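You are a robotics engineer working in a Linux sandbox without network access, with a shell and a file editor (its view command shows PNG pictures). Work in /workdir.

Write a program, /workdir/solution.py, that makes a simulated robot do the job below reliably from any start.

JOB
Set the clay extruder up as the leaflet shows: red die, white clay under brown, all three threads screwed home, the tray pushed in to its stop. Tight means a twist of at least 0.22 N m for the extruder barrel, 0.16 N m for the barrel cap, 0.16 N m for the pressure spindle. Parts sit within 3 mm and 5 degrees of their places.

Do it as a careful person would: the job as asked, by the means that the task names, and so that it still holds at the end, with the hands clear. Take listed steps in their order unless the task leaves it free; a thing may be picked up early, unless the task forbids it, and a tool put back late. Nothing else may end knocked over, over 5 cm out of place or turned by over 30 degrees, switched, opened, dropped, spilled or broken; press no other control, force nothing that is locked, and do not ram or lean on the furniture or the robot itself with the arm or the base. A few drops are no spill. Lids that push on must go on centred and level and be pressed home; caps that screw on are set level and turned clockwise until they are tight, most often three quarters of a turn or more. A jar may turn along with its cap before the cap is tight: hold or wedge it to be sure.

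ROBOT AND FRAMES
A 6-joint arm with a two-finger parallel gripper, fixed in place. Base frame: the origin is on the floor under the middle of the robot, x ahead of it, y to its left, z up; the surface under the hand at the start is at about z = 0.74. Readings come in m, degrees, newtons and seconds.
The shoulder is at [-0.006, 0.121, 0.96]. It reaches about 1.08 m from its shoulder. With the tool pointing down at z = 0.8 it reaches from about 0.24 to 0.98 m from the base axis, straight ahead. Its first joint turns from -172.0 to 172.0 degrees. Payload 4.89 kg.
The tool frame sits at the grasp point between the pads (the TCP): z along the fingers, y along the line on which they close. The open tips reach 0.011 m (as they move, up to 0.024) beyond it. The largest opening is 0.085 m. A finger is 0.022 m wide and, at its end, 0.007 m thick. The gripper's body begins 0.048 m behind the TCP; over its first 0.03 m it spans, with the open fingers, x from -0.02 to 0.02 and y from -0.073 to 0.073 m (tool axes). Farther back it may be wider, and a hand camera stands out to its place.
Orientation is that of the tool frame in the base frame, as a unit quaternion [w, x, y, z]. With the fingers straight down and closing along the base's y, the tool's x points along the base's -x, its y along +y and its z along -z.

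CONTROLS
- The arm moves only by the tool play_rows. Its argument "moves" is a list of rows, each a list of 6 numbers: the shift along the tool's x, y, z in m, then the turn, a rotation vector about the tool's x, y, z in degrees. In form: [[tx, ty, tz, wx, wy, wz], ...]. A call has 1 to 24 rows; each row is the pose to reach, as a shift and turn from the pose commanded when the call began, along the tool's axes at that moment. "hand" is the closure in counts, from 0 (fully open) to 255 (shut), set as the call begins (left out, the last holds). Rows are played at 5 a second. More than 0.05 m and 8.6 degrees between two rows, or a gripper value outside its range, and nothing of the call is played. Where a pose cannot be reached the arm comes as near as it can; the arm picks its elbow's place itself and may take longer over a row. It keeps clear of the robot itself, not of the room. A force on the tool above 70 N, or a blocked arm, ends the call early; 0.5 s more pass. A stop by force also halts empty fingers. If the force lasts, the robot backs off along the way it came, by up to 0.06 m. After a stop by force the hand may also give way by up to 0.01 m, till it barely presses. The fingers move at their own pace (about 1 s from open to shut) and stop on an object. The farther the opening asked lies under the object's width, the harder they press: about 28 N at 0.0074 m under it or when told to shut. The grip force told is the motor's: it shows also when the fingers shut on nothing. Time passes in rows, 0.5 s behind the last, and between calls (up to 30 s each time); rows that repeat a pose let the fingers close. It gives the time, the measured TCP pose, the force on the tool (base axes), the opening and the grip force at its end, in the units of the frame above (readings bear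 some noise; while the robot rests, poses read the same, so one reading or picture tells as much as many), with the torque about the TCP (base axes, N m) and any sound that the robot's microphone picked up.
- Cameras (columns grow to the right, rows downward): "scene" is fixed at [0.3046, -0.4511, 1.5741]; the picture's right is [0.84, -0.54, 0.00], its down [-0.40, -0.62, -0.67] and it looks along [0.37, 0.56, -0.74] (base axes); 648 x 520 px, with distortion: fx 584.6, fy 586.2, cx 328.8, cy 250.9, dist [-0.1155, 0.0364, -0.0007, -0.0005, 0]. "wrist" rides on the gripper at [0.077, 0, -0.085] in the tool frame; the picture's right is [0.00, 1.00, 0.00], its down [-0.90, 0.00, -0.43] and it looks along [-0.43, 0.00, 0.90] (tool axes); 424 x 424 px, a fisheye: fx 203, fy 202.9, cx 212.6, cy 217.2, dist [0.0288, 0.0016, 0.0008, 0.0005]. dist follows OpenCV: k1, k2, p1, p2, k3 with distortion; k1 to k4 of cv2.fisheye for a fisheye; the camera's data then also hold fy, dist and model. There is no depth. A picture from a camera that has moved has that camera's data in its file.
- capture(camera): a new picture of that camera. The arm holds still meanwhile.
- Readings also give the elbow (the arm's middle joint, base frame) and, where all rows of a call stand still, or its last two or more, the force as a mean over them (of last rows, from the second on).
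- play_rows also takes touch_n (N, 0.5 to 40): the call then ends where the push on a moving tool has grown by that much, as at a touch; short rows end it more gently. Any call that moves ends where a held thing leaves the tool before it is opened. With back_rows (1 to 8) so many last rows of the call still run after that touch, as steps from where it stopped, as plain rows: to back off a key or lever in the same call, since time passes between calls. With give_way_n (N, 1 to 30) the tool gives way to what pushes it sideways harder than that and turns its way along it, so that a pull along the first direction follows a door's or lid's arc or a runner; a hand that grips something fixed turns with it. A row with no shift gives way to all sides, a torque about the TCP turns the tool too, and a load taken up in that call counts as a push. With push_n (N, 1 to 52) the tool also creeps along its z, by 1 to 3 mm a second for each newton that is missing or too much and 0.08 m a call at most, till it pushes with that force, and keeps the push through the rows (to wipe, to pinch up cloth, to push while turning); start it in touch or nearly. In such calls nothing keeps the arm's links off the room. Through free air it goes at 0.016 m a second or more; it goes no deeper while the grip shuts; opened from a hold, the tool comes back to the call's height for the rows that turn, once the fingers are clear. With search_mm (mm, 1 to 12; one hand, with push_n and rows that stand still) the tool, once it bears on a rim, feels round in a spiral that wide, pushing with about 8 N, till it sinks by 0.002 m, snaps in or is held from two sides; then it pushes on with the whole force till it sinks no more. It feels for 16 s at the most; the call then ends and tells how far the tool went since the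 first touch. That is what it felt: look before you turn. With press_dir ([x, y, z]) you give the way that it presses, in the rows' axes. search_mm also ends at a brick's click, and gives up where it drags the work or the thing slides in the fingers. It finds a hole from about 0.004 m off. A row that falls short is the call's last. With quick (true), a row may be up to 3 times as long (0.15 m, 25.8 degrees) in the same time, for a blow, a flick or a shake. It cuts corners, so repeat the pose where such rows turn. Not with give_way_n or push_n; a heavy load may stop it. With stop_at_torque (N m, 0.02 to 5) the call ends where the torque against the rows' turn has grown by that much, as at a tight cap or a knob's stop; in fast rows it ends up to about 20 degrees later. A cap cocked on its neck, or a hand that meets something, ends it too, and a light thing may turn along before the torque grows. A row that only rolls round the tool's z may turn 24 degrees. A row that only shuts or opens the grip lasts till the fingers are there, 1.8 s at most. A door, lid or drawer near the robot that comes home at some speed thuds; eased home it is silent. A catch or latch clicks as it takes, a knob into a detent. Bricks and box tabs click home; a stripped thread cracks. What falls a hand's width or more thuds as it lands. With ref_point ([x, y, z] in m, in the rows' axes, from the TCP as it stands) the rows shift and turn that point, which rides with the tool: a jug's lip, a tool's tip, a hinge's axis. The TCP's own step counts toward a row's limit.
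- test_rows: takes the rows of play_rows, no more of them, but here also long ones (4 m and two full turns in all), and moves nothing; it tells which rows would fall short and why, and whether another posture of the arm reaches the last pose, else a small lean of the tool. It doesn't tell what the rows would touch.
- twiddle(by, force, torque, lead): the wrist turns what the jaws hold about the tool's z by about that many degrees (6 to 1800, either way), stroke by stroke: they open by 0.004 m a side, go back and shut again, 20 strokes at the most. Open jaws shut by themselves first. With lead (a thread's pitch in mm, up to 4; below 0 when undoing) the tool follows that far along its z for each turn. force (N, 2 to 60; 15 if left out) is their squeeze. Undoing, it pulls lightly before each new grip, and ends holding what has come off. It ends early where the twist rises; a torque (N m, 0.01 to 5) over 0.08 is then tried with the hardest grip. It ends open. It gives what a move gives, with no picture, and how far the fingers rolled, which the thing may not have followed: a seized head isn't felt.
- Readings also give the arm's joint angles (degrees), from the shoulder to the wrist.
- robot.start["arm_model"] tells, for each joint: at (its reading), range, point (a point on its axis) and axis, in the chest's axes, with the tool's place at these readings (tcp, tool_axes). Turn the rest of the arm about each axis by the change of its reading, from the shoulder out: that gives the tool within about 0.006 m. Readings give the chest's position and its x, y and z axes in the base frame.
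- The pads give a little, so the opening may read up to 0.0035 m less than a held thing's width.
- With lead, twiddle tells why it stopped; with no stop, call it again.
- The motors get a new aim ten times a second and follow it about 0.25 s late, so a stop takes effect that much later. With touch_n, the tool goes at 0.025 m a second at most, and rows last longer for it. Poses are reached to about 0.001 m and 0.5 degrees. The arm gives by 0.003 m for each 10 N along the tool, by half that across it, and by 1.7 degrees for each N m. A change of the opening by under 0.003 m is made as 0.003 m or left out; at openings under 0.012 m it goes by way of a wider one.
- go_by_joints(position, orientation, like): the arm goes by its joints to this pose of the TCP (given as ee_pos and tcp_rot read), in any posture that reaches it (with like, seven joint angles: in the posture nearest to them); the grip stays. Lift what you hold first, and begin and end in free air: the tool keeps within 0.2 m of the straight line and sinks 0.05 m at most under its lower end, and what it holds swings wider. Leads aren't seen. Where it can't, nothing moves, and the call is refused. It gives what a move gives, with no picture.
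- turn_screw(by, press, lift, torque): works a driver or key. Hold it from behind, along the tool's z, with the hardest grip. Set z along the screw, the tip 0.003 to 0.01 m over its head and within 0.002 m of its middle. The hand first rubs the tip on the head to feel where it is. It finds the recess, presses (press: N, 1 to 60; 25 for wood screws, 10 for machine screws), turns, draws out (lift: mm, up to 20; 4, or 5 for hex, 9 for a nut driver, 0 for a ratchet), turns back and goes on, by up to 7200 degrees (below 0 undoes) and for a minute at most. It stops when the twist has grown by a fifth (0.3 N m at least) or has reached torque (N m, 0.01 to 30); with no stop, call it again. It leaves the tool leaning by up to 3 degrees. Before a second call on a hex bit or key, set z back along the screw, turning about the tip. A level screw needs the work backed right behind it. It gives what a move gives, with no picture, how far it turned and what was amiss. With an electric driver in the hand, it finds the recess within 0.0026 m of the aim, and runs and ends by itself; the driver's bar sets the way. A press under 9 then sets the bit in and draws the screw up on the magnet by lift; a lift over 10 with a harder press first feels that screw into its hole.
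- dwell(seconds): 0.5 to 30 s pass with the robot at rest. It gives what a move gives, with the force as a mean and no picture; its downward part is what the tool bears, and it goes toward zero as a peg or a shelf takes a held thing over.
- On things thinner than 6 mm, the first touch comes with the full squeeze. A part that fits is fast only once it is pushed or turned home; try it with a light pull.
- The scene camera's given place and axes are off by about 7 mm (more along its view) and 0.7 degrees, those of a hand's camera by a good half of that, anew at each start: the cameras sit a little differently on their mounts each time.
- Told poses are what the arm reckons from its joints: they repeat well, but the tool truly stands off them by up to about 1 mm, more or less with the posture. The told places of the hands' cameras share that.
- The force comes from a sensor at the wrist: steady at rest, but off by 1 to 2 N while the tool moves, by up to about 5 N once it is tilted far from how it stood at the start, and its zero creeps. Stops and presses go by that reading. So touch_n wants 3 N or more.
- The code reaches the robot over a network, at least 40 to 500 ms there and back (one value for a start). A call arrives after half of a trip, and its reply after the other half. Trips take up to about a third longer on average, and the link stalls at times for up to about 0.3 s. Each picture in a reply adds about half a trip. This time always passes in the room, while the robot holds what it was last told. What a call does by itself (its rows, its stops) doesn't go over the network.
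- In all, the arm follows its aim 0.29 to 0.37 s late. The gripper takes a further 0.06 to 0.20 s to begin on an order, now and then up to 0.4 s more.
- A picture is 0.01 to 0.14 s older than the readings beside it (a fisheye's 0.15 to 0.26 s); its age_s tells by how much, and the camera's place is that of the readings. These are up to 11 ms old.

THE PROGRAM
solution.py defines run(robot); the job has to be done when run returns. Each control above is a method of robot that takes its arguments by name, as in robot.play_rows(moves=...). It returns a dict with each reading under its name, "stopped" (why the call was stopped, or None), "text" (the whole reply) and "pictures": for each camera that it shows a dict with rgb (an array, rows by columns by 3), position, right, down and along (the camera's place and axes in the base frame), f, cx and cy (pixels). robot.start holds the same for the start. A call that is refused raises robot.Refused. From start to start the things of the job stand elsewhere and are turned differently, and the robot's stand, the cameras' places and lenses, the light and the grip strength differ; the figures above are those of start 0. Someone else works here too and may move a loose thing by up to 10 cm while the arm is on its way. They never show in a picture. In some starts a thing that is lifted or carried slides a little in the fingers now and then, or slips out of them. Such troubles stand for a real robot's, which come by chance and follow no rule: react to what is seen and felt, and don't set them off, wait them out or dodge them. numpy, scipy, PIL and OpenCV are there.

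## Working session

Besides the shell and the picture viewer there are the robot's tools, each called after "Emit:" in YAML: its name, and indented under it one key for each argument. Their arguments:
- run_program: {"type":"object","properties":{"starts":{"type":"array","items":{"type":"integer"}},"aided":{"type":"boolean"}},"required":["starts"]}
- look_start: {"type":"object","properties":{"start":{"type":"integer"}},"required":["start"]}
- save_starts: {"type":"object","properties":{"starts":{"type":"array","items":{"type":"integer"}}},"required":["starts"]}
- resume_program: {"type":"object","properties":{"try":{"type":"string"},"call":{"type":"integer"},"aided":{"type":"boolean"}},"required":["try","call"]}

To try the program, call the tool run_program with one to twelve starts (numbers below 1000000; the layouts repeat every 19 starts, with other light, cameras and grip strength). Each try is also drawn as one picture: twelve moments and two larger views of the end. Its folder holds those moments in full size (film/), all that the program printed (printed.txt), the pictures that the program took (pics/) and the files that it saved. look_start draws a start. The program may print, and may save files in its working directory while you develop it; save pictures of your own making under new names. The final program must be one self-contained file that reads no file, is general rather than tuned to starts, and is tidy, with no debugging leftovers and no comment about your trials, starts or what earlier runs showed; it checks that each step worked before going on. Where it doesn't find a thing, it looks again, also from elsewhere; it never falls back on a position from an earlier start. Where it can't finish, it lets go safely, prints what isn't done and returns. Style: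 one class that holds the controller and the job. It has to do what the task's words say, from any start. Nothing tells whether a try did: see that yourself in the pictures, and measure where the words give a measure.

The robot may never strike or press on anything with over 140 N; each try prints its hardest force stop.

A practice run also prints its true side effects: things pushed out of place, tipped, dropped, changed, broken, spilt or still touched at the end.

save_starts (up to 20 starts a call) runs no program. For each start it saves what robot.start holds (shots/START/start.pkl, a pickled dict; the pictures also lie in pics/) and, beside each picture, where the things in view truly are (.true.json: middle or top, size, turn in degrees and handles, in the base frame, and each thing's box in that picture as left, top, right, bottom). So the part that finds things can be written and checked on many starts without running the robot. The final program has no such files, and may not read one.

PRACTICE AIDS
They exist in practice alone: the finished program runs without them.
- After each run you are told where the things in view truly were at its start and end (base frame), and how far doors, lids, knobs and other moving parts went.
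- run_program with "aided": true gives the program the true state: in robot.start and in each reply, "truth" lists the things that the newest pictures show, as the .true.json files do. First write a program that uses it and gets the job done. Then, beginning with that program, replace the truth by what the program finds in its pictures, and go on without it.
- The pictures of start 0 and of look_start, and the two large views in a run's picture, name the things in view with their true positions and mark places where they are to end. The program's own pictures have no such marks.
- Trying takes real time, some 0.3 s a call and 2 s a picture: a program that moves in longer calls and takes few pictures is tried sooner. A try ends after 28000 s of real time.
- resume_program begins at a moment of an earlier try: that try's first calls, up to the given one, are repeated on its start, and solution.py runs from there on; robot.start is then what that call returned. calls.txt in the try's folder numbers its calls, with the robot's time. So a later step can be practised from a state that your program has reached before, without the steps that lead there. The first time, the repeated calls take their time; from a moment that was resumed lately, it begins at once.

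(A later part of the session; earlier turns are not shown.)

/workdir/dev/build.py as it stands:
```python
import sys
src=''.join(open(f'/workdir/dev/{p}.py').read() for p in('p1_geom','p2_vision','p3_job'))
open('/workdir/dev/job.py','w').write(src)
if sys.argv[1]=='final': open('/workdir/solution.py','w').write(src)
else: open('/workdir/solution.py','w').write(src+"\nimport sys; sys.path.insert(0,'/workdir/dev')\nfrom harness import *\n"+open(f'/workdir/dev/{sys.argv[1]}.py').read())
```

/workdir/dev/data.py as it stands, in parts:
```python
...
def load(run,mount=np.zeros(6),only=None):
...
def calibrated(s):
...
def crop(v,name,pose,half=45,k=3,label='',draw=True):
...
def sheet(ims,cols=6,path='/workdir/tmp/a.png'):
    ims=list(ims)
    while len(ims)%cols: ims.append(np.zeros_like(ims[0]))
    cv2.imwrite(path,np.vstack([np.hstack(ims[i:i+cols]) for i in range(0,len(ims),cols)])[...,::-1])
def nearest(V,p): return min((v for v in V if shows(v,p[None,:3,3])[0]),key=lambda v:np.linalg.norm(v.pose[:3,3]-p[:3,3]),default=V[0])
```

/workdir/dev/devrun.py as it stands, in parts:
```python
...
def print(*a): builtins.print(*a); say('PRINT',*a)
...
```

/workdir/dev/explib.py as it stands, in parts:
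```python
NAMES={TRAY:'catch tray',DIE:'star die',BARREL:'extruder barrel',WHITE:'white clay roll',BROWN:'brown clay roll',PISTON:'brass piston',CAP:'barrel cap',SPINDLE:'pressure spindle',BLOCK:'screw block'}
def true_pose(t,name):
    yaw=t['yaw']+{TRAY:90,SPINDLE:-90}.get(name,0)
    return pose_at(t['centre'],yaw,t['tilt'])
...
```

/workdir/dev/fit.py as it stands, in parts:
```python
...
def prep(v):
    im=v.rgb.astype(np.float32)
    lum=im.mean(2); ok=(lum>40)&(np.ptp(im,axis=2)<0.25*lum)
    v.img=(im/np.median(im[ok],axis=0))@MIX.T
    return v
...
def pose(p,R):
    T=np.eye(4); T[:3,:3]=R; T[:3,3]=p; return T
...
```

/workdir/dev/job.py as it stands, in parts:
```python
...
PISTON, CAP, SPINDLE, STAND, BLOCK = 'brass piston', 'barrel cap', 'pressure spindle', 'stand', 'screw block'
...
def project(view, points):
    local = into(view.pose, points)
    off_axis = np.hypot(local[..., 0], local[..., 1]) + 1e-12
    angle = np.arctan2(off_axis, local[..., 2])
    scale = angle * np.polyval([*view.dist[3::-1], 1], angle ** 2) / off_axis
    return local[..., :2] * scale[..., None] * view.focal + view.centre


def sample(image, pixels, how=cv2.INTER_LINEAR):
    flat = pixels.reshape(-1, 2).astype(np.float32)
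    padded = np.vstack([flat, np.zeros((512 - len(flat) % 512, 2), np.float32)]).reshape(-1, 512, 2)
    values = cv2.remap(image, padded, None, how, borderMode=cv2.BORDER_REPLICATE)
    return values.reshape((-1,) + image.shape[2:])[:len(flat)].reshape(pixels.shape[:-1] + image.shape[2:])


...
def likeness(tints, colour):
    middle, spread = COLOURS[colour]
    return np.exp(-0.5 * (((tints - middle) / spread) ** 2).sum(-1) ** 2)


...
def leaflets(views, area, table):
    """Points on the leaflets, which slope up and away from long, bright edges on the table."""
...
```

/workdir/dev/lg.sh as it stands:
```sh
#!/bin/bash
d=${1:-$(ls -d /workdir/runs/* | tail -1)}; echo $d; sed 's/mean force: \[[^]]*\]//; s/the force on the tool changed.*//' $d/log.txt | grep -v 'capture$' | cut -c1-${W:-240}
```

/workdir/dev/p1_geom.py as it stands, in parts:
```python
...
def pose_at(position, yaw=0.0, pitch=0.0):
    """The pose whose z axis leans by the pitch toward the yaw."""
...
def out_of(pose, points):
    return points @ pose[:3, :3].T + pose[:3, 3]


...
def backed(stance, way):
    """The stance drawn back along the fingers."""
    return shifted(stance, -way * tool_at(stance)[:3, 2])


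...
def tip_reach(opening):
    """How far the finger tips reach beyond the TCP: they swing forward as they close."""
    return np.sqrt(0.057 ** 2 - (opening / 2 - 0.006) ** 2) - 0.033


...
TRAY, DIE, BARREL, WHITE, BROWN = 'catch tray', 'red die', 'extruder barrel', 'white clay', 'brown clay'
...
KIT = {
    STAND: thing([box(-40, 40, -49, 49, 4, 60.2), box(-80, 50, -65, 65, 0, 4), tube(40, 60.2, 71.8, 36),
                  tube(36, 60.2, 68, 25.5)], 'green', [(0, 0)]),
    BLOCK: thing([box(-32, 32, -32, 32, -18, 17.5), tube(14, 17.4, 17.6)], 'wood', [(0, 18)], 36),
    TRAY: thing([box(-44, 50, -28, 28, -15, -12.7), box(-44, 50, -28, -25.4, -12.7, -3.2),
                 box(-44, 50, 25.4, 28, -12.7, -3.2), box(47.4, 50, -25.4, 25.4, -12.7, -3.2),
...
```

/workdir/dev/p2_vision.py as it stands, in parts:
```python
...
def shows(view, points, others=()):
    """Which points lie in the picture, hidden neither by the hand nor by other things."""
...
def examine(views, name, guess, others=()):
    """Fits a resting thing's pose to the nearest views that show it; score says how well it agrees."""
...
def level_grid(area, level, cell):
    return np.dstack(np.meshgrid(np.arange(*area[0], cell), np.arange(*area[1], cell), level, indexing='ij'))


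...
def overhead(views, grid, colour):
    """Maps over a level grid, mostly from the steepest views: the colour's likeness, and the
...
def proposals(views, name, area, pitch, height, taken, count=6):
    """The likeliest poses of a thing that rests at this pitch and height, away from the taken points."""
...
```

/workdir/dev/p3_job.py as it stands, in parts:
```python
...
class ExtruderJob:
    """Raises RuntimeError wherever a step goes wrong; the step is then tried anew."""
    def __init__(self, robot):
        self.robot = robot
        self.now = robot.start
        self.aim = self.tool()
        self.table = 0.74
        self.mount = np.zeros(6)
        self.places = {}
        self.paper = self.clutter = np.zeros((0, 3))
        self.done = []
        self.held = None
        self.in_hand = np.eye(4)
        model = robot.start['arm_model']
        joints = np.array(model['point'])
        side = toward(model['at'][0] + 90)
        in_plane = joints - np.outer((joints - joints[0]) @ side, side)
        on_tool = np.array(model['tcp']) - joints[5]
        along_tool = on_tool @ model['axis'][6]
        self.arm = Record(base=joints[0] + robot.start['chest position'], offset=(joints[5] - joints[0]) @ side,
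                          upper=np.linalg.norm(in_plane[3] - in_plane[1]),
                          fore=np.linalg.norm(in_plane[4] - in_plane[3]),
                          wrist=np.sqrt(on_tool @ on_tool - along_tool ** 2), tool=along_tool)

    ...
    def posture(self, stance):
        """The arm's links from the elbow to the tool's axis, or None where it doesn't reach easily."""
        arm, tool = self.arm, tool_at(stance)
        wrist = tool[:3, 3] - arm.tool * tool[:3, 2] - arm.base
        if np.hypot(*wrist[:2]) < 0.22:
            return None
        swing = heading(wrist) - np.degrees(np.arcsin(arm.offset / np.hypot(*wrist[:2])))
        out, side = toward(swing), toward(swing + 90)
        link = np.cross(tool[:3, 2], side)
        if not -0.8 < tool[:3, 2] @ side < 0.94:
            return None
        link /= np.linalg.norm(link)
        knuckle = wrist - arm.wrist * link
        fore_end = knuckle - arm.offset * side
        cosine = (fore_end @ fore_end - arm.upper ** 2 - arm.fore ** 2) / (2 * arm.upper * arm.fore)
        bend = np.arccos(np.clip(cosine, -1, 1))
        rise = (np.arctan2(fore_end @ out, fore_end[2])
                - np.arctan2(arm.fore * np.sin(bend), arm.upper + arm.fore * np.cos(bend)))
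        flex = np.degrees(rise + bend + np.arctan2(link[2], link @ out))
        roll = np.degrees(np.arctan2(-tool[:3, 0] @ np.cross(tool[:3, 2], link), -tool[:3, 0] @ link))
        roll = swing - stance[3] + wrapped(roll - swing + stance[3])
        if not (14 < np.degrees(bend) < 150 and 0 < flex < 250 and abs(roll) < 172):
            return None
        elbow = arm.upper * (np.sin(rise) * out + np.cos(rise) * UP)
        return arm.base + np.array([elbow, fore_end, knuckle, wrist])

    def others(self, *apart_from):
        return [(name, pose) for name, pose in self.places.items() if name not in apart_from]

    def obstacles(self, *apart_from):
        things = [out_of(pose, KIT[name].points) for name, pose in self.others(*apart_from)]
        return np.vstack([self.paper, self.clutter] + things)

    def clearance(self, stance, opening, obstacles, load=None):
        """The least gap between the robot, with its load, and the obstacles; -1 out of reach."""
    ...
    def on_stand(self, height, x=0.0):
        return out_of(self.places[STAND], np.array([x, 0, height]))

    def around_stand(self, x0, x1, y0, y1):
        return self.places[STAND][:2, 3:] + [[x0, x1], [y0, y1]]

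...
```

Emit:
run_program:
  starts: [1]
  aided: true

```text
start 1: the program ran to its end; ended at 414 s after 147 calls; force stops 0; side effects: extruder tray is still touched; picture: runs/017_start1/film.png
truly, at the start (base frame, m): star die middle [0.649, 0.201, 0.762], turned -98.0 degrees; white clay roll middle [0.687, 0.082, 0.754], turned 163.0 degrees; brown clay roll middle [0.392, -0.023, 0.754], turned -178.0 degrees; brass piston middle [0.501, -0.217, 0.748], turned -30.0 degrees; catch tray middle [0.417, 0.263, 0.755], turned 152.0 degrees; extruder barrel middle [0.747, 0.322, 0.762], turned 153.0 degrees; barrel cap middle [0.6, -0.111, 0.75], turned -7.0 degrees; pressure spindle middle [0.655, 0.068, 0.755], turned -126.0 degrees; roof beam middle [0.532, 0.427, 0.759], turned 0.0 degrees; roof beam middle [0.532, 0.465, 0.759], turned 0.0 degrees; ribbed drying board middle [0.532, 0.465, 0.747], turned -90.0 degrees; square die middle [0.586, 0.21, 0.762], turned -98.0 degrees; roof beam middle [0.532, 0.503, 0.759], turned 0.0 degrees; die board middle [0.649, 0.201, 0.749], turned -98.0 degrees; flat roof middle [0.655, 0.465, 0.75], turned -90.0 degrees
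truly, at the end (base frame, m): white clay roll middle [0.687, 0.082, 0.754], turned 163.0 degrees; brown clay roll middle [0.392, -0.023, 0.754], turned -178.0 degrees; brass piston middle [0.501, -0.217, 0.748], turned -30.0 degrees; catch tray middle [0.498, 0.029, 0.767], turned -90.0 degrees; barrel cap middle [0.6, -0.111, 0.75], turned -7.0 degrees; pressure spindle middle [0.655, 0.068, 0.755], turned -126.0 degrees; square die middle [0.586, 0.21, 0.762], turned -98.0 degrees; die board middle [0.649, 0.201, 0.749], turned -98.0 degrees; screw block middle [0.71, -0.145, 0.758], turned -90.0 degrees; extruder leaflet middle [0.878, 0.035, 0.873], turned -92.0 degrees; roof beam middle [0.532, 0.427, 0.759], turned 0.0 degrees; roof beam middle [0.532, 0.465, 0.759], turned 0.0 degrees; ribbed drying board middle [0.532, 0.465, 0.747], turned -90.0 degrees
catch tray: no clear way for the arm
catch tray: the catch tray slipped out of the fingers
catch tray: no clear way for the arm
catch tray: the catch tray does not go in
Not done: catch tray, red die, extruder barrel, white clay, brown clay, brass piston, barrel cap, pressure spindle
```

```bash
cd /workdir
W=200 dev/lg.sh | head -150
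```

```text
/workdir/runs/017_start1
1 play 3  t 1.4 [0.3448, 0.3165, 1.0797] j6 29.7 F [0.4, -0.3, -0.3] [0.03, 0.05, -0.01] w 0.0852 0.0
2 play 13  t 4.9 [0.5496, -0.1003, 1.0797] j6 -27.1 F [-0.3, -0.2, -0.6] [0.02, -0.03, 0.0] w 0.0852 0.0
4 play 8  t 8.6 [0.5498, 0.1503, 1.0802] j6 2.0 F [0.5, -0.6, 0.1] [0.08, 0.07, 0.0] w 0.0852 0.0
6 play 7  t 14.3 [0.5445, 0.0246, 0.9069] j6 -15.7 F [0.1, -0.6, 0.3] [0.01, 0.08, 0.06] w 0.0852 0.1
8 play 11  t 17.8 [0.5555, 0.0491, 0.9029] j6 -87.6 F [0.9, -0.8, -0.6] [0.13, 0.12, 0.05] w 0.0852 0.2
10 play 10  t 21.1 [0.5099, 0.0607, 0.8933] j6 -144.6 F [1.0, -0.4, -0.7] [0.07, 0.14, -0.02] w 0.0852 0.1
12 play 10  t 24.4 [0.5739, 0.0996, 0.9263] j6 -66.6 F [0.4, -0.5, 0.1] [0.08, 0.06, -0.03] w 0.0852 0.0
14 play 20  t 29.7 [0.5742, -0.0514, 0.9263] j6 43.6 F [1.8, 0.3, -0.8] [0.0, 0.26, 0.04] w 0.0852 0.1
16 play 11  t 33.2 [0.507, -0.0089, 0.8934] j6 121.4 F [0.5, -0.7, -0.4] [0.11, 0.07, -0.01] w 0.0852 0.1
18 play 11  t 36.8 [0.5552, 0.0005, 0.9036] j6 59.8 F [0.1, -0.2, -0.8] [-0.03, 0.0, 0.0] w 0.0852 0.0
20 play 11  t 40.3 [0.5981, 0.0245, 0.8932] j6 -11.9 F [-0.3, -0.1, -0.8] [0.02, -0.04, -0.01] w 0.0852 0.0
  stand [0.5648 0.0257 0.7398] -0.12 mount [ 0.0027  0.0016 -0.0033 -0.4205 -0.182  -0.0588] support 0.83
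22 play 2 {'hand': 0} t 42.5 [0.598, 0.0244, 0.893] j6 -11.9 F [-0.1, -0.1, -0.8] [0.03, -0.01, 0.0] w 0.0852 0.0 
23 play 5  t 44.4 [0.4516, 0.006, 0.9548] j6 -19.1 F [0.2, 0.3, -0.4] [-0.03, 0.03, -0.01] w 0.0852 0.1
25 play 8  t 47.3 [0.4509, -0.2444, 0.9551] j6 -48.8 F [0.3, 0.2, -0.5] [-0.02, 0.06, 0.0] w 0.0852 0.0
27 play 8  t 50.2 [0.7021, -0.2441, 0.9551] j6 -32.0 F [0.0, 0.2, -0.5] [-0.01, 0.0, -0.02] w 0.0852 0.1
29 play 8  t 53.1 [0.7022, 0.0056, 0.9548] j6 -11.5 F [0.3, -0.7, -0.4] [0.12, 0.03, -0.01] w 0.0852 0.0
31 play 8  t 56.0 [0.7012, 0.2657, 0.9544] j6 11.5 F [0.3, -0.5, -0.5] [0.08, 0.05, 0.0] w 0.0852 0.0
33 play 8  t 58.9 [0.4521, 0.2654, 0.9549] j6 17.7 F [0.5, 0.1, 0.0] [-0.01, 0.07, -0.02] w 0.0852 0.2
  find screw block True search 0.79 last 0.79 [ 0.1453 -0.1696  0.0184] -90 0 err [-0.2  0.8  0.1] ang 0
  find catch tray True search 0.56 last 0.56 [-0.1485  0.2377  0.0162] -118 0 err [-0.2  0.7  1. ] ang 0
  find red die True search 0.83 last 0.83 [0.0838 0.177  0.0225] 0 0 err [-0.   1.4  0.3] ang 0
  find white clay True search 0.47 last 0.47 [0.1221 0.0572 0.0138] 0 0 err [ 0.   0.6 -0.5] ang 0
  find brown clay True search 0.83 last 0.83 [-0.1735 -0.0474  0.0138] 0 0 err [-0.8  1.7 -0.5] ang 0
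  find brass piston True search 0.79 last 0.79 [-0.0637 -0.2416  0.008 ] 0 0 err [-0.4  1.2 -0.3] ang 0
  find barrel cap True search 0.66 last 0.66 [ 0.0356 -0.1354  0.0093] 0 0 err [ 0.1  1.1 -0.9] ang 0
  find pressure spindle True search 0.55 last 0.55 [0.0907 0.0427 0.0147] -63 73 err [ 0.6  0.2 -0.6] ang 136
  find extruder barrel False search 0.21 last 0.21
===== catch tray
== state catchtra after call 34
-- take catch tray
  grip catch tray {'yaw': 61.795, 'tilt': 0.0, 'opening': 0.078, 'ready': 1.0, 'cost': 0.295}
35 play 2 {'hand': 21} t 83.8 [0.4524, 0.2654, 0.9548] j6 17.7 F [0.4, 0.0, 0.0] [0.02, 0.05, -0.01] w 0.0784 0.0 
36 play 10  t 86.7 [0.4529, 0.3311, 0.8407] j6 -37.0 F [0.4, -0.5, -0.3] [0.08, 0.06, -0.01] w 0.0784 0.1
38 play 4  t 88.8 [0.4167, 0.2636, 0.8162] j6 -43.0 F [0.1, 0.0, -0.5] [0.03, 0.03, -0.01] w 0.0784 0.0
  find catch tray True search 0.56 last 0.56 [-0.1483  0.2382  0.0157] -118 0 err [0.  1.2 0.4] ang 0
40 play 2  t 93.3 [0.4169, 0.264, 0.8098] j6 -43.0 F [0.0, -0.3, 0.2] [0.07, -0.01, 0.0] w 0.0784 0.1
41 play 3 {'touch_n': 6} t 96.3 [0.4168, 0.264, 0.765] j6 -42.5 F [0.0, 0.1, 0.4] [-0.02, -0.01, -0.01] w 0.0784 0.1
42 play 2 {'hand': 132} t 98.2 [0.4168, 0.264, 0.7651] j6 -42.5 F [0.1, 0.1, 1.0] [-0.01, -0.01, -0.01] w 0.056 36.0 
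43 play 5  t 100.1 [0.4168, 0.2641, 0.8154] j6 -42.5 F [0.0, -0.3, -1.0] [0.05, -0.01, -0.02] w 0.056 36.1
44 play 24  t 106.1 [0.3829, 0.0959, 0.8292] j6 85.4 F [0.1, -0.1, -0.3] [0.04, 0.02, -0.02] w 0.056 36.5
45 play 15  t 110.0 [0.4667, 0.026, 0.7992] j6 164.8 F [-0.4, -0.2, -0.7] [0.03, -0.07, -0.02] w 0.056 35.7
46 play 2 {'touch_n': 5} t 112.5 [0.5002, 0.0254, 0.7956] j6 165.7 F [-0.1, -0.4, -0.8] [0.07, -0.01, 0.0] w 0.056 35.8
  load catch tray [0.  0.  4.4] 0.0 0.42 at [-64.8  -0.3  41.8] err [ 0.  -0.5 -0.5] ang 4
48 play 2  t 114.2 [0.4998, 0.0261, 0.7863] j6 165.8 F [0.1, 0.0, 0.7] [0.01, 0.02, 0.0] w 0.056 35.7
49 play 2 {'touch_n': 4} t 115.8 [0.4995, 0.0259, 0.7777] j6 165.9 F [0.0, -0.8, -0.4] [-0.06, 0.02, -0.03] w 0.056 35.8 stopped in row 2: 
50 play 4 {'push_n': 8, 'search_mm': 4, 'press_dir': [-0.0019939780662413123, 0.0020059779342427434, 0.999996000043999]} t 125.3 [0.4907, 0.0253, 0.7736] j6 164.9 F [-2.4, -1.3, 6.5] [-0.19, 0.01, -0.
  load catch tray [ 0.   0.  -0.1] 0.0 0.37 at [-74.5  -0.4  19.9] err [-0.7  0.4 -0.3] ang 2
  lowered catch tray off [-9.5 -0.4 -0.1]
52 play 2 {'hand': 39} t 127.9 [0.4909, 0.0255, 0.7738] j6 164.9 F [-0.5, 0.0, -0.2] [0.04, -0.06, -0.02] w 0.072 0.1 
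53 play 3  t 129.4 [0.4911, 0.026, 0.8313] j6 165.0 F [-0.2, -0.2, -0.8] [0.05, -0.02, -0.02] w 0.072 0.1
54 play 2 {'hand': 195} t 131.5 [0.4911, 0.0259, 0.8314] j6 165.0 F [-0.3, -0.2, -0.8] [0.05, -0.02, -0.02] w 0.02 0.0 
PRINT catch tray: no clear way for the arm
55 play 2 {'hand': 147} t 136.4 [0.4911, 0.0259, 0.8314] j6 165.0 F [-0.4, -0.2, -0.8] [0.02, -0.04, -0.01] w 0.036 0.0 
56 play 3  t 137.9 [0.4916, 0.0258, 0.8818] j6 165.2 F [0.0, -0.7, -0.8] [0.11, 0.0, -0.02] w 0.036 0.0
57 play 2 {'hand': 0} t 140.1 [0.4916, 0.0258, 0.8817] j6 165.2 F [-0.1, -0.6, -0.7] [0.1, -0.02, -0.02] w 0.0852 0.1 
58 play 24  t 145.8 [0.4539, 0.0062, 0.951] j6 -11.6 F [0.9, -0.3, -0.2] [0.07, 0.13, -0.02] w 0.0852 0.0
59 play 2  t 147.2 [0.4522, 0.0058, 0.9547] j6 -19.3 F [0.6, 0.1, -0.5] [-0.01, 0.11, -0.03] w 0.0852 0.2
61 play 8  t 150.1 [0.4525, -0.2441, 0.9547] j6 -48.9 F [-0.2, -0.3, -0.7] [0.06, -0.03, 0.0] w 0.0852 0.0
63 play 8  t 153.1 [0.7023, -0.2446, 0.9537] j6 -32.2 F [-0.4, -0.6, -0.9] [0.1, -0.05, -0.02] w 0.0852 0.0
65 play 8  t 156.2 [0.7022, 0.0056, 0.9544] j6 -11.7 F [0.4, -1.1, -0.6] [0.17, 0.05, -0.01] w 0.0852 0.0
67 play 8  t 159.1 [0.7024, 0.2663, 0.9549] j6 11.3 F [0.2, -0.7, 0.4] [0.12, 0.02, -0.02] w 0.0852 0.1
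69 play 8  t 162.0 [0.4523, 0.2661, 0.9552] j6 18.0 F [0.9, -0.6, 0.1] [0.11, 0.12, -0.01] w 0.0852 0.2
  find screw block True search 0.79 last 0.79 [ 0.1453 -0.1695  0.0184] -90 0 err [-0.2  0.9  0.2] ang 0
  find catch tray True search 0.52 last 0.51 [-0.0657  0.0005  0.0201] -179 0 err [ 9.1  1.3 -1.2] ang 7
  find red die True search 0.81 last 0.81 [0.0838 0.1769 0.0229] 0 0 err [0.  1.4 0.6] ang 0
  find white clay True search 0.44 last 0.44 [0.1215 0.0576 0.0147] 0 0 err [-0.5  1.   0.4] ang 0
  find brown clay True search 0.79 last 0.79 [-0.1735 -0.0471  0.0139] 0 0 err [-0.8  1.9 -0.3] ang 0
  find brass piston True search 0.76 last 0.76 [-0.0639 -0.2415  0.0079] 0 0 err [-0.6  1.3 -0.4] ang 0
  find barrel cap True search 0.66 last 0.66 [ 0.0353 -0.1354  0.0094] 0 0 err [-0.2  1.2 -0.9] ang 0
  find pressure spindle True search 0.6 last 0.59 [0.0899 0.0429 0.0155] -63 73 err [-0.2  0.4  0.3] ang 136
  find extruder barrel False search 0.21 last 0.21
===== catch tray
== state catchtra after call 70
-- take catch tray
  grip catch tray {'yaw': 0.508, 'tilt': 0.0, 'opening': 0.078, 'ready': 1.0, 'cost': 0.025}
71 play 2 {'hand': 21} t 193.9 [0.4525, 0.266, 0.9551] j6 18.0 F [1.0, -0.4, 0.2] [0.08, 0.16, -0.01] w 0.0784 0.0 
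72 play 9  t 196.6 [0.5768, 0.0271, 0.8443] j6 -12.3 F [0.4, -0.3, -0.1] [0.06, 0.06, -0.01] w 0.0784 0.0
74 play 8  t 199.7 [0.4995, 0.0264, 0.8189] j6 -14.6 F [-0.3, 0.0, -0.4] [0.01, -0.04, 0.0] w 0.0784 0.0
  find catch tray True search 0.5 last 0.54 [-0.0673  0.0004  0.0201] -179 0 err [ 7.5  1.2 -1.1] ang 7
76 play 2  t 203.9 [0.4972, 0.0269, 0.8138] j6 -15.5 F [0.3, -0.4, 0.2] [0.09, 0.05, 0.0] w 0.0784 0.1
77 play 3 {'touch_n': 6} t 206.8 [0.4978, 0.0271, 0.7699] j6 -15.4 F [0.7, -0.5, 0.3] [0.08, 0.11, -0.01] w 0.0784 0.1
78 play 2 {'hand': 132} t 208.8 [0.4981, 0.0261, 0.7707] j6 -15.4 F [0.3, -2.8, 2.7] [0.13, 0.13, -0.03] w 0.0564 35.8 
79 play 5  t 210.4 [0.4973, 0.0268, 0.8193] j6 -15.4 F [0.2, -0.5, -0.9] [0.09, 0.04, -0.02] w 0.0412 0.1 stopped in row 5: the held thing left the tool; the commanded pose is now the measured one
PRINT catch tray: the catch tray slipped out of the fingers
80 play 2 {'hand': 83} t 212.1 [0.4974, 0.0267, 0.8195] j6 -15.4 F [0.0, -0.5, -0.7] [0.1, 0.0, -0.01] w 0.0572 0.1 
81 play 3  t 213.6 [0.4978, 0.0266, 0.869] j6 -15.4 F [0.4, 0.1, -0.1] [0.01, 0.05, -0.02] w 0.0572 0.1
82 play 2 {'hand': 0} t 215.5 [0.4978, 0.0266, 0.869] j6 -15.4 F [0.3, 0.0, -0.2] [0.02, 0.04, 0.0] w 0.0852 0.1 
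83 play 5  t 217.4 [0.4218, -0.0542, 0.9544] j6 -30.2 F [1.2, 0.0, 0.0] [0.02, 0.19, -0.02] w 0.0852 0.2
85 play 8  t 220.4 [0.4214, -0.3047, 0.9539] j6 -56.7 F [0.3, -0.4, -0.6] [0.07, 0.06, 0.0] w 0.0852 0.1
87 play 8  t 223.3 [0.6721, -0.3045, 0.9543] j6 -37.9 F [-0.2, -0.1, 0.2] [0.01, -0.03, -0.02] w 0.0852 0.1
89 play 8  t 226.2 [0.6718, -0.0542, 0.9551] j6 -17.8 F [1.0, 0.1, -0.1] [0.0, 0.13, -0.01] w 0.0852 0.0
91 play 11  t 229.9 [0.6723, 0.3257, 0.9551] j6 16.7 F [0.2, -1.0, -0.9] [0.14, 0.04, -0.01] w 0.0852 0.1
93 play 8  t 232.8 [0.4222, 0.3257, 0.9549] j6 25.8 F [0.8, -0.1, -0.8] [0.04, 0.11, -0.01] w 0.0852 0.0
  find screw block True search 0.84 last 0.84 [ 0.1453 -0.1697  0.0188] -90 0 err [-0.3  0.6  0.5] ang 0
  find catch tray True search 0.51 last 0.51 [-0.0648 -0.0016  0.0212] -173 0 err [ 6.   2.2 -0.1] ang 7
  find red die True search 0.78 last 0.79 [0.084  0.1769 0.0226] 0 0 err [0.2 1.4 0.4] ang 0
  find white clay True search 0.38 last 0.38 [0.1223 0.0576 0.0139] 0 0 err [ 0.3  1.1 -0.4] ang 0
  find brown clay True search 0.8 last 0.8 [-0.1736 -0.0477  0.014 ] 0 0 err [-0.9  1.3 -0.2] ang 0
  find brass piston True search 0.75 last 0.75 [-0.0637 -0.2424  0.0073] 0 0 err [-0.4  0.4 -1. ] ang 0
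  find barrel cap True search 0.69 last 0.69 [ 0.0353 -0.135   0.0094] 0 0 err [-0.2  1.6 -0.8] ang 0
  find pressure spindle True search 0.63 last 0.64 [0.0901 0.0428 0.0149] -63 72 err [ 0.   0.3 -0.3] ang 136
  find extruder barrel True search 0.36 last 0.36 [-0.0246  0.348   0.0193] -91 106 err [-206.    51.7   -2.9] ang 114
===== catch tray
== state catchtra after call 94
-- take catch tray
  grip catch tray {'yaw': 6.604, 'tilt': 0.0, 'opening': 0.078, 'ready': 1.0, 'cost': 0.038}
95 play 2 {'hand': 21} t 262.3 [0.4224, 0.3257, 0.9548] j6 26.3 F [0.7, -0.3, -0.6] [0.07, 0.09, 0.0] w 0.0784 0.1 
96 play 10  t 265.2 [0.5764, 0.0323, 0.846] j6 -18.2 F [0.3, -0.5, 0.1] [0.08, 0.05, 0.0] w 0.0784 0.1
98 play 4  t 267.4 [0.5, 0.0245, 0.8203] j6 -21.0 F [0.7, -0.8, -0.1] [0.12, 0.11, 0.0] w 0.0784 0.1
  find catch tray True search 0.52 last 0.52 [-0.0629 -0.0021  0.0226] -174 0 err [7.9 1.7 1.3] ang 7
100 play 2  t 271.8 [0.502, 0.0244, 0.8165] j6 -20.4 F [0.2, -0.4, 0.0] [0.09, 0.04, 0.01] w 0.0784 0.0
101 play 3 {'touch_n': 6} t 274.7 [0.5016, 0.0237, 0.7722] j6 -20.4 F [0.5, 0.6, -0.2] [-0.06, 0.08, 0.0] w 0.0784 0.1
102 play 2 {'hand': 132} t 276.6 [0.5016, 0.0237, 0.7724] j6 -20.4 F [0.4, 0.3, 0.5] [-0.05, 0.08, 0.0] w 0.056 35.4 
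103 play 5  t 278.6 [0.4997, 0.0237, 0.8134] j6 -20.3 F [-0.9, -2.7, -21.4] [0.25, 0.61, -0.13] w 0.056 35.5
104 play 24  t 284.5 [0.4027, 0.0215, 0.8354] j6 130.8 F [1.0, -0.2, -0.9] [0.03, 0.14, -0.01] w 0.056 35.6
105 play 7  t 286.8 [0.4666, 0.0261, 0.8] j6 164.9 F [0.1, -0.5, -0.7] [0.09, 0.01, -0.01] w 0.056 35.4
106 play 2 {'touch_n': 5} t 288.2 [0.4699, 0.0258, 0.799] j6 164.9 F [-0.8, -0.1, -1.1] [0.05, 0.13, 0.07] w 0.056 36.1 stopped in row 1: 
  load catch tray [ 0.   0.  -3.3] 0.0 0.45 at [-95.2  -0.1  52.4] err [-5.4 -0.2  4.2] ang 10
108 play 2  t 289.9 [0.4857, 0.026, 0.7796] j6 165.8 F [-42.8, -1.2, 9.8] [-0.02, 0.59, 0.05] w 0.056 35.6
109 play 2 {'touch_n': 4} t 291.1 [0.4889, 0.0267, 0.7785] j6 165.8 F [0.2, 0.2, -1.0] [0.0, 0.06, -0.01] w 0.056 35.9 stopped in row 1: 
110 play 4 {'push_n': 8, 'search_mm': 4, 'press_dir': [0.03399400576230583, 0.0019314321589452958, 0.9994201704698825]} t 298.0 [0.4889, 0.0258, 0.7665] j6 167.9 F [1.0, 0.9, 0.2] [-0.05, 0.07, 0.0] w
  load catch tray [ 0.   0.  -4.6] 0.0 0.1 at [-77.4  -0.   20.1] err [10.4 -0.2 -1.1] ang 17
  lowered catch tray off [-12.4   0.    0.1]
112 play 2 {'hand': 39} t 300.1 [0.4889, 0.0258, 0.7665] j6 167.8 F [0.7, 0.8, -0.2] [-0.06, 0.1, 0.02] w 0.072 0.0 
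113 play 3  t 301.6 [0.4995, 0.0254, 0.8255] j6 168.1 F [0.4, 0.2, -0.9] [0.01, 0.06, -0.02] w 0.072 0.0
114 play 2 {'hand': 195} t 303.6 [0.4996, 0.0254, 0.8255] j6 168.1 F [0.7, 0.2, -0.9] [0.02, 0.11, -0.03] w 0.0204 0.0 
PRINT catch tray: no clear way for the arm
115 play 2 {'hand': 146} t 308.5 [0.4996, 0.0254, 0.8255] j6 168.1 F [0.5, 0.4, -1.1] [-0.02, 0.1, -0.02] w 0.0364 0.1 
116 play 3  t 310.0 [0.5085, 0.0256, 0.875] j6 168.4 F [1.2, -0.3, -0.9] [0.07, 0.19, -0.03] w 0.0364 0.1
117 play 2 {'hand': 0} t 312.1 [0.5085, 0.0255, 0.8749] j6 168.4 F [1.1, -0.2, -1.0] [0.05, 0.18, -0.02] w 0.0852 0.1 
118 play 24  t 317.9 [0.401, -0.1032, 0.9486] j6 -24.8 F [1.2, 0.1, -0.8] [0.01, 0.19, 0.0] w 0.0852 0.0
119 play 3  t 319.4 [0.3917, -0.1147, 0.9548] j6 -41.5 F [0.5, 0.0, -0.2] [0.02, 0.07, 0.0] w 0.0852 0.0
121 play 8  t 322.3 [0.3911, -0.3641, 0.9549] j6 -63.5 F [0.6, 0.0, -0.1] [0.02, 0.1, -0.01] w 0.0852 0.0
123 play 8  t 325.2 [0.642, -0.3643, 0.9544] j6 -43.2 F [0.8, -0.6, -0.7] [0.09, 0.11, 0.0] w 0.0852 0.0
125 play 8  t 328.1 [0.6411, -0.1141, 0.9547] j6 -24.1 F [0.9, -0.2, -0.1] [0.04, 0.12, 0.0] w 0.0852 0.1
127 play 14  t 332.2 [0.6418, 0.3857, 0.9551] j6 22.6 F [0.4, -0.5, -0.3] [0.1, 0.05, -0.01] w 0.0852 0.1
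129 play 8  t 335.2 [0.3923, 0.3857, 0.955] j6 34.1 F [0.5, -0.7, -0.4] [0.12, 0.07, 0.01] w 0.0852 0.1
  find screw block True search 0.85 last 0.85 [ 0.1447 -0.1696  0.0191] -90 0 err [-0.8  0.7  0.8] ang 0
  find catch tray True search 0.55 last 0.52 [-0.0825  0.001   0.0197] -181 0 err [ 3.3  0.9 -0.6] ang 0
  find red die True search 0.7 last 0.7 [0.0836 0.1773 0.0231] 0 0 err [-0.2  1.8  0.8] ang 0
  find white clay True search 0.36 last 0.36 [0.1218 0.0579 0.0142] 0 0 err [-0.3  1.3 -0.1] ang 0
  find brown clay True search 0.87 last 0.87 [-0.1735 -0.048   0.015 ] 0 0 err [-0.8  1.1  0.8] ang 0
  find brass piston True search 0.73 last 0.73 [-0.0639 -0.2421  0.0077] 0 0 err [-0.6  0.7 -0.5] ang 0
  find barrel cap True search 0.81 last 0.81 [ 0.0353 -0.1355  0.0115] 0 0 err [-0.2  1.1  1.2] ang 0
  find pressure spindle True search 0.6 last 0.6 [0.09   0.0434 0.0142] -63 73 err [-0.1  0.9 -1. ] ang 136
  find extruder barrel True search 0.26 last 0.51 [-0.0332  0.3522  0.0122] -90 94 err [-214.6   56.   -10.1] ang 116
===== catch tray
== state catchtra after call 130
```

```bash
cd /workdir/dev; cat >> data.py <<'E'
class FakeRobot:
    start=pickle.load(open('/workdir/shots/0/start.pkl','rb')); Refused=KeyError
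def state(run,tag):
    j=ExtruderJob(FakeRobot()); j.__dict__.update(pickle.load(open(f'/workdir/runs/{run}/state_{tag}.pkl','rb'))); return j
E
cat > t17.py <<'E'
from data import *
run='017_start1'; j=state(run,'catchtra'); V,T=load(run,j.mount); W=[v for v in V if v.n in(3,5,21,24,26,28,30,32,34)]
P=true_pose(T[NAMES[BARREL]],BARREL); O=j.others(BARREL)
print([ (v.n,shows(v,P[None,:3,3],O)[0]) for v in W], examine(W,BARREL,P,O).score)
area=j.around_stand(-.3,.3,-.46,.44)
taken=np.vstack([j.paper]+[out_of(p,KIT[m].points) for m,p in O])
F=[examine(W,BARREL,g,O) for g in proposals(W,BARREL,area,95,j.table+.022,taken)]+[examine(W,BARREL,P,O)]
ims=[crop(nearest(W,f.pose),BARREL,f.pose,55,2,f'{f.score:.2f} {np.round(f.pose[:2,3],2)}') for f in F]
grid=level_grid(area,j.table+.022,.0025); m=overhead(W,grid,'metal')
free = KDTree(taken[:, :2]).query(grid[..., :2], distance_upper_bound=0.006)[0] > 0.006
im=np.uint8(np.clip(np.dstack([m[...,0]*.5*free,np.hypot(m[...,1],m[...,2]),np.hypot(m[...,1],m[...,2])]),0,1)*255)[::-1,::-1]
ims.append(cv2.resize(im[:160,:160],(220,220)))
ims+=[crop(v,BARREL,P,55,2,str(v.n)) for v in W[:2]+W[-4:]]
sheet(ims,7)
j.places[TRAY]=pose_at(j.on_stand(.02,-.0745)); 
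g=backed(np.r_[j.on_stand(0.06,-0.136),0,10],tip_reach(.02)); print(g,j.posture(g),j.clearance(g,.02,j.obstacles()))
for yaw in range(-180,1,30):
    s=np.array([.4911,.0259,.8314+.06,yaw,0]); print(yaw,j.clearance(s,.02,j.obstacles()))
E
python3 t17.py
```

```text
[(3, np.True_), (5, np.False_), (21, np.True_), (24, np.False_), (26, np.False_), (28, np.False_), (30, np.True_), (32, np.True_), (34, np.True_)] 0.6534250179563953
[ 0.425  0.026  0.823  0.    10.   ] None -1.0
-180 0.03
-150 0.03
-120 0.03
-90 0.03
-60 0.03
-30 0.03
0 0.03
```

View /workdir/tmp/a.png

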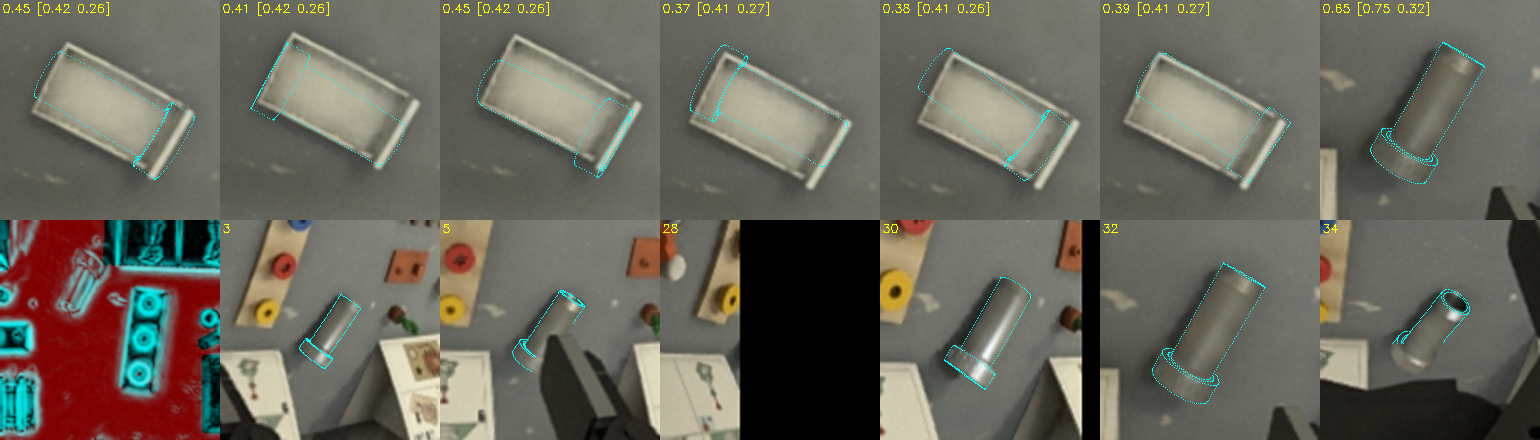

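```bash
cd /workdir/dev; cat > t18.py <<'E'
from data import *
import inspect, textwrap
j=state('017_start1','catchtra'); print(j.arm); m=FakeRobot.start['arm_model']; print(m['range'],m['at'])
src=textwrap.dedent(inspect.getsource(ExtruderJob.posture)).replace("    if not (14 <","    print(stance,'bend',np.degrees(bend).round(),'flex',flex.round(),'roll',roll.round())\n    if not (14 <")
exec(src)
for s in ([.425,.026,.823,0,10],[.425,.026,.823,0,0],[.425,.026,.79,0,10],[.39,-.02,.79,0,0],[.3,0,.8,0,0],[.25,0,.8,0,0],[.4516,.006,.9548,0,0],[.38,.096,.83,-60,0]): posture(j,np.array(s))
E
python3 t18.py; grep -n "joint angles" -r ../runs/017_start1/calls.txt | head -3; head -5 ../runs/017_start1/calls.txt
```

```text
namespace(base=array([ 0.06, -0.  ,  0.96]), offset=np.float64(0.1339492927297458), upper=np.float64(0.4250088881597737), fore=np.float64(0.39198648986255136), wrist=np.float64(0.10000024912975164), tool=np.float64(0.24200374))
[[-170.0, 170.0], [-95.0, 112.0], [0.0, 0.0], [2.0, 164.0], [-66.0, 273.0], [-170.0, 170.0], [-175.0, 175.0]] [28.61, -5.3, 0.0, 100.32, 95.04, 89.94, 28.47]
[ 0.425  0.026  0.823  0.    10.   ] bend 150.0 flex 160.0 roll -20.0
[0.425 0.026 0.823 0.    0.   ] bend 143.0 flex 145.0 roll -17.0
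[ 0.425  0.026  0.79   0.    10.   ] bend 152.0 flex 169.0 roll -20.0
[ 0.39 -0.02  0.79  0.    0.  ] bend 150.0 flex 154.0 roll -27.0
[0.3 0.  0.8 0.  0. ] bend 162.0 flex 146.0 roll -34.0
[0.452 0.006 0.955 0.    0.   ] bend 128.0 flex 117.0 roll -19.0
[  0.38    0.096   0.83  -60.      0.   ] bend 147.0 flex 143.0 roll 53.0
1 1.4 s play_rows
2 4.9 s play_rows
3 5.2 s capture
4 8.6 s play_rows
5 8.9 s capture
```

```bash
cd /workdir/dev; sed -i 's/14 < np.degrees(bend) < 150/14 < np.degrees(bend) < 160/' p3_job.py; python3 build.py final; cat > t19.py <<'E'
from data import *
import job
def sets():
    for s in range(19,29):
        V,T,o=calibrated(s); yield s,V[:1]+V[8:],T,o.pose
    j=state('017_start1','catchtra'); V,T=load('017_start1',j.mount,only=(3,5,21,24,26,28,30,32,34)); yield 1,V,T,j.places[STAND]
def make(floor,blur,mask,power):
  def overhead(views, grid, colour):
    maps, total = 0, 1e-9
    for view in views:
        pixels, ray = project(view, grid), view.pose[:3, 3] - grid
        shown = shows(view, grid[::4, ::4].reshape(-1, 3)).reshape(grid[::4, ::4].shape[:2])
        shown = cv2.resize(cv2.erode(np.float32(shown), np.ones((3, 3))), grid.shape[1::-1])
        weight = (shown * (ray[..., 2] / np.linalg.norm(ray, axis=2)) ** power)[..., None]
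        dx, dy = np.gradient(cv2.GaussianBlur(sample(view.image, pixels), (0, 0), blur), axis=(0, 1))
        edges = np.dstack([(dy * dy - dx * dx).sum(2), (-2 * dx * dy).sum(2)])
        edges /= (dx * dx + dy * dy).sum(2)[..., None] + floor ** 2
        like=likeness(sample(view.tint, pixels), colour)
        if mask: edges*=cv2.erode(np.float32(like),np.ones((mask,mask)))[...,None]
        maps = maps + weight * np.dstack([like, edges])
        total = total + weight
    return cv2.GaussianBlur(np.float32(maps / total), (0, 0), 0.8)
  return overhead
S=list(sets()); prep=[]
for s,W,T,st_ in S:
    c=st_[:3,3]; O=[(STAND,st_)]+[(n,true_pose(T[NAMES[n]],n)) for n in NAMES if n!=BARREL]
    L=leaflets(W,[(c[0]+.08,c[0]+.4),(c[1]-.9,c[1]+.9)],c[2]); prep.append(np.vstack([L]+[out_of(p,KIT[m].points) for m,p in O]))
for cfg in eval(sys.argv[1]):
    job.overhead=make(*cfg); out=[]
    for (s,W,T,st_),taken in zip(S,prep):
        c=st_[:3,3]; P=true_pose(T[NAMES[BARREL]],BARREL)
        G=proposals(W,BARREL,[(c[0]-.3,c[0]+.3),(c[1]-.46,c[1]+.44)],95,c[2]+.022,taken,16)
        r=[(i,round(1000*np.linalg.norm(g[:3,3]-P[:3,3]))) for i,g in enumerate(G) if np.linalg.norm(g[:3,3]-P[:3,3])<.012 and g[:3,2]@P[:3,2]>.97]
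        out.append(r[0] if r else None)
    print(cfg,out,flush=True)
E
export OMP_NUM_THREADS=1; python3 t19.py "[(.04,.6,0,12),(.02,.6,0,12),(.01,.6,0,12),(.02,.6,0,30)]" > ../tmp/o1 & python3 t19.py "[(.04,.6,5,12),(.02,.6,5,12),(.01,.6,5,12),(.02,.6,7,12)]" > ../tmp/o2; wait; cat ../tmp/o1 ../tmp/o2
```

```text
(0.04, 0.6, 0, 12) [None, (0, 6), (0, 4), (0, 4), (0, 6), (0, 7), (0, 8), None, (0, 8), (0, 2), None]
(0.02, 0.6, 0, 12) [None, (0, 5), (0, 4), (0, 4), (0, 6), (0, 5), (0, 8), (11, 3), (0, 5), (0, 2), None]
(0.01, 0.6, 0, 12) [None, (0, 5), (0, 4), (1, 4), (1, 6), (1, 5), (0, 5), None, (0, 5), (0, 2), None]
(0.02, 0.6, 0, 30) [None, (0, 6), (0, 4), (0, 4), (0, 6), (0, 7), (0, 8), (1, 3), (0, 5), (0, 2), (13, 11)]
(0.04, 0.6, 5, 12) [(3, 12), (0, 8), (0, 4), (10, 4), (6, 6), (0, 7), (0, 8), None, (0, 5), (0, 2), None]
(0.02, 0.6, 5, 12) [None, (0, 6), (0, 4), (9, 4), (0, 12), (0, 5), (0, 8), None, (0, 5), (0, 2), None]
(0.01, 0.6, 5, 12) [None, (0, 5), (0, 4), None, (0, 12), (1, 5), (1, 5), None, (1, 5), (0, 5), None]
(0.02, 0.6, 7, 12) [None, (0, 6), (0, 4), (12, 4), (3, 6), (0, 5), (1, 8), None, (0, 5), (0, 2), None]
```

```bash
cd /workdir/dev; cat > t20.py <<'E'
import sys; sys.argv=['','[]']
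exec(open('t19.py').read())
job.overhead=oh=make(.02,.6,0,12); ims=[]
for (s,W,T,st_),taken in zip(S,prep):
    if s not in (19,26,1): continue
    c=st_[:3,3]; P=true_pose(T[NAMES[BARREL]],BARREL); area=[(c[0]-.3,c[0]+.301),(c[1]-.46,c[1]+.441)]
    G=proposals(W,BARREL,area,95,c[2]+.022,taken,16)
    grid=level_grid(area,c[2]+.022,.0025); m=oh(W,grid,'metal')
    free = KDTree(taken[:, :2]).query(grid[..., :2], distance_upper_bound=0.006)[0] > 0.006
    im=np.uint8(np.clip(np.dstack([m[...,0]*.4*free,np.hypot(m[...,1],m[...,2]),np.hypot(m[...,1],m[...,2])]),0,1)*255)
    im=cv2.resize(im,None,fx=2.5,fy=2.5)
    for g,col in [(g,(255,255,0)) for g in G]+[(P,(255,255,255))]:
        q=np.int32((out_of(g,KIT[BARREL].points)-grid[0,0])[:,1::-1]/0.001+1); cv2.polylines(im,[cv2.convexHull(q)],True,col)
    ims.append(im[::-1,::-1])
sheet(ims,2)
E
python3 t20.py
```

```text
(no output)
```

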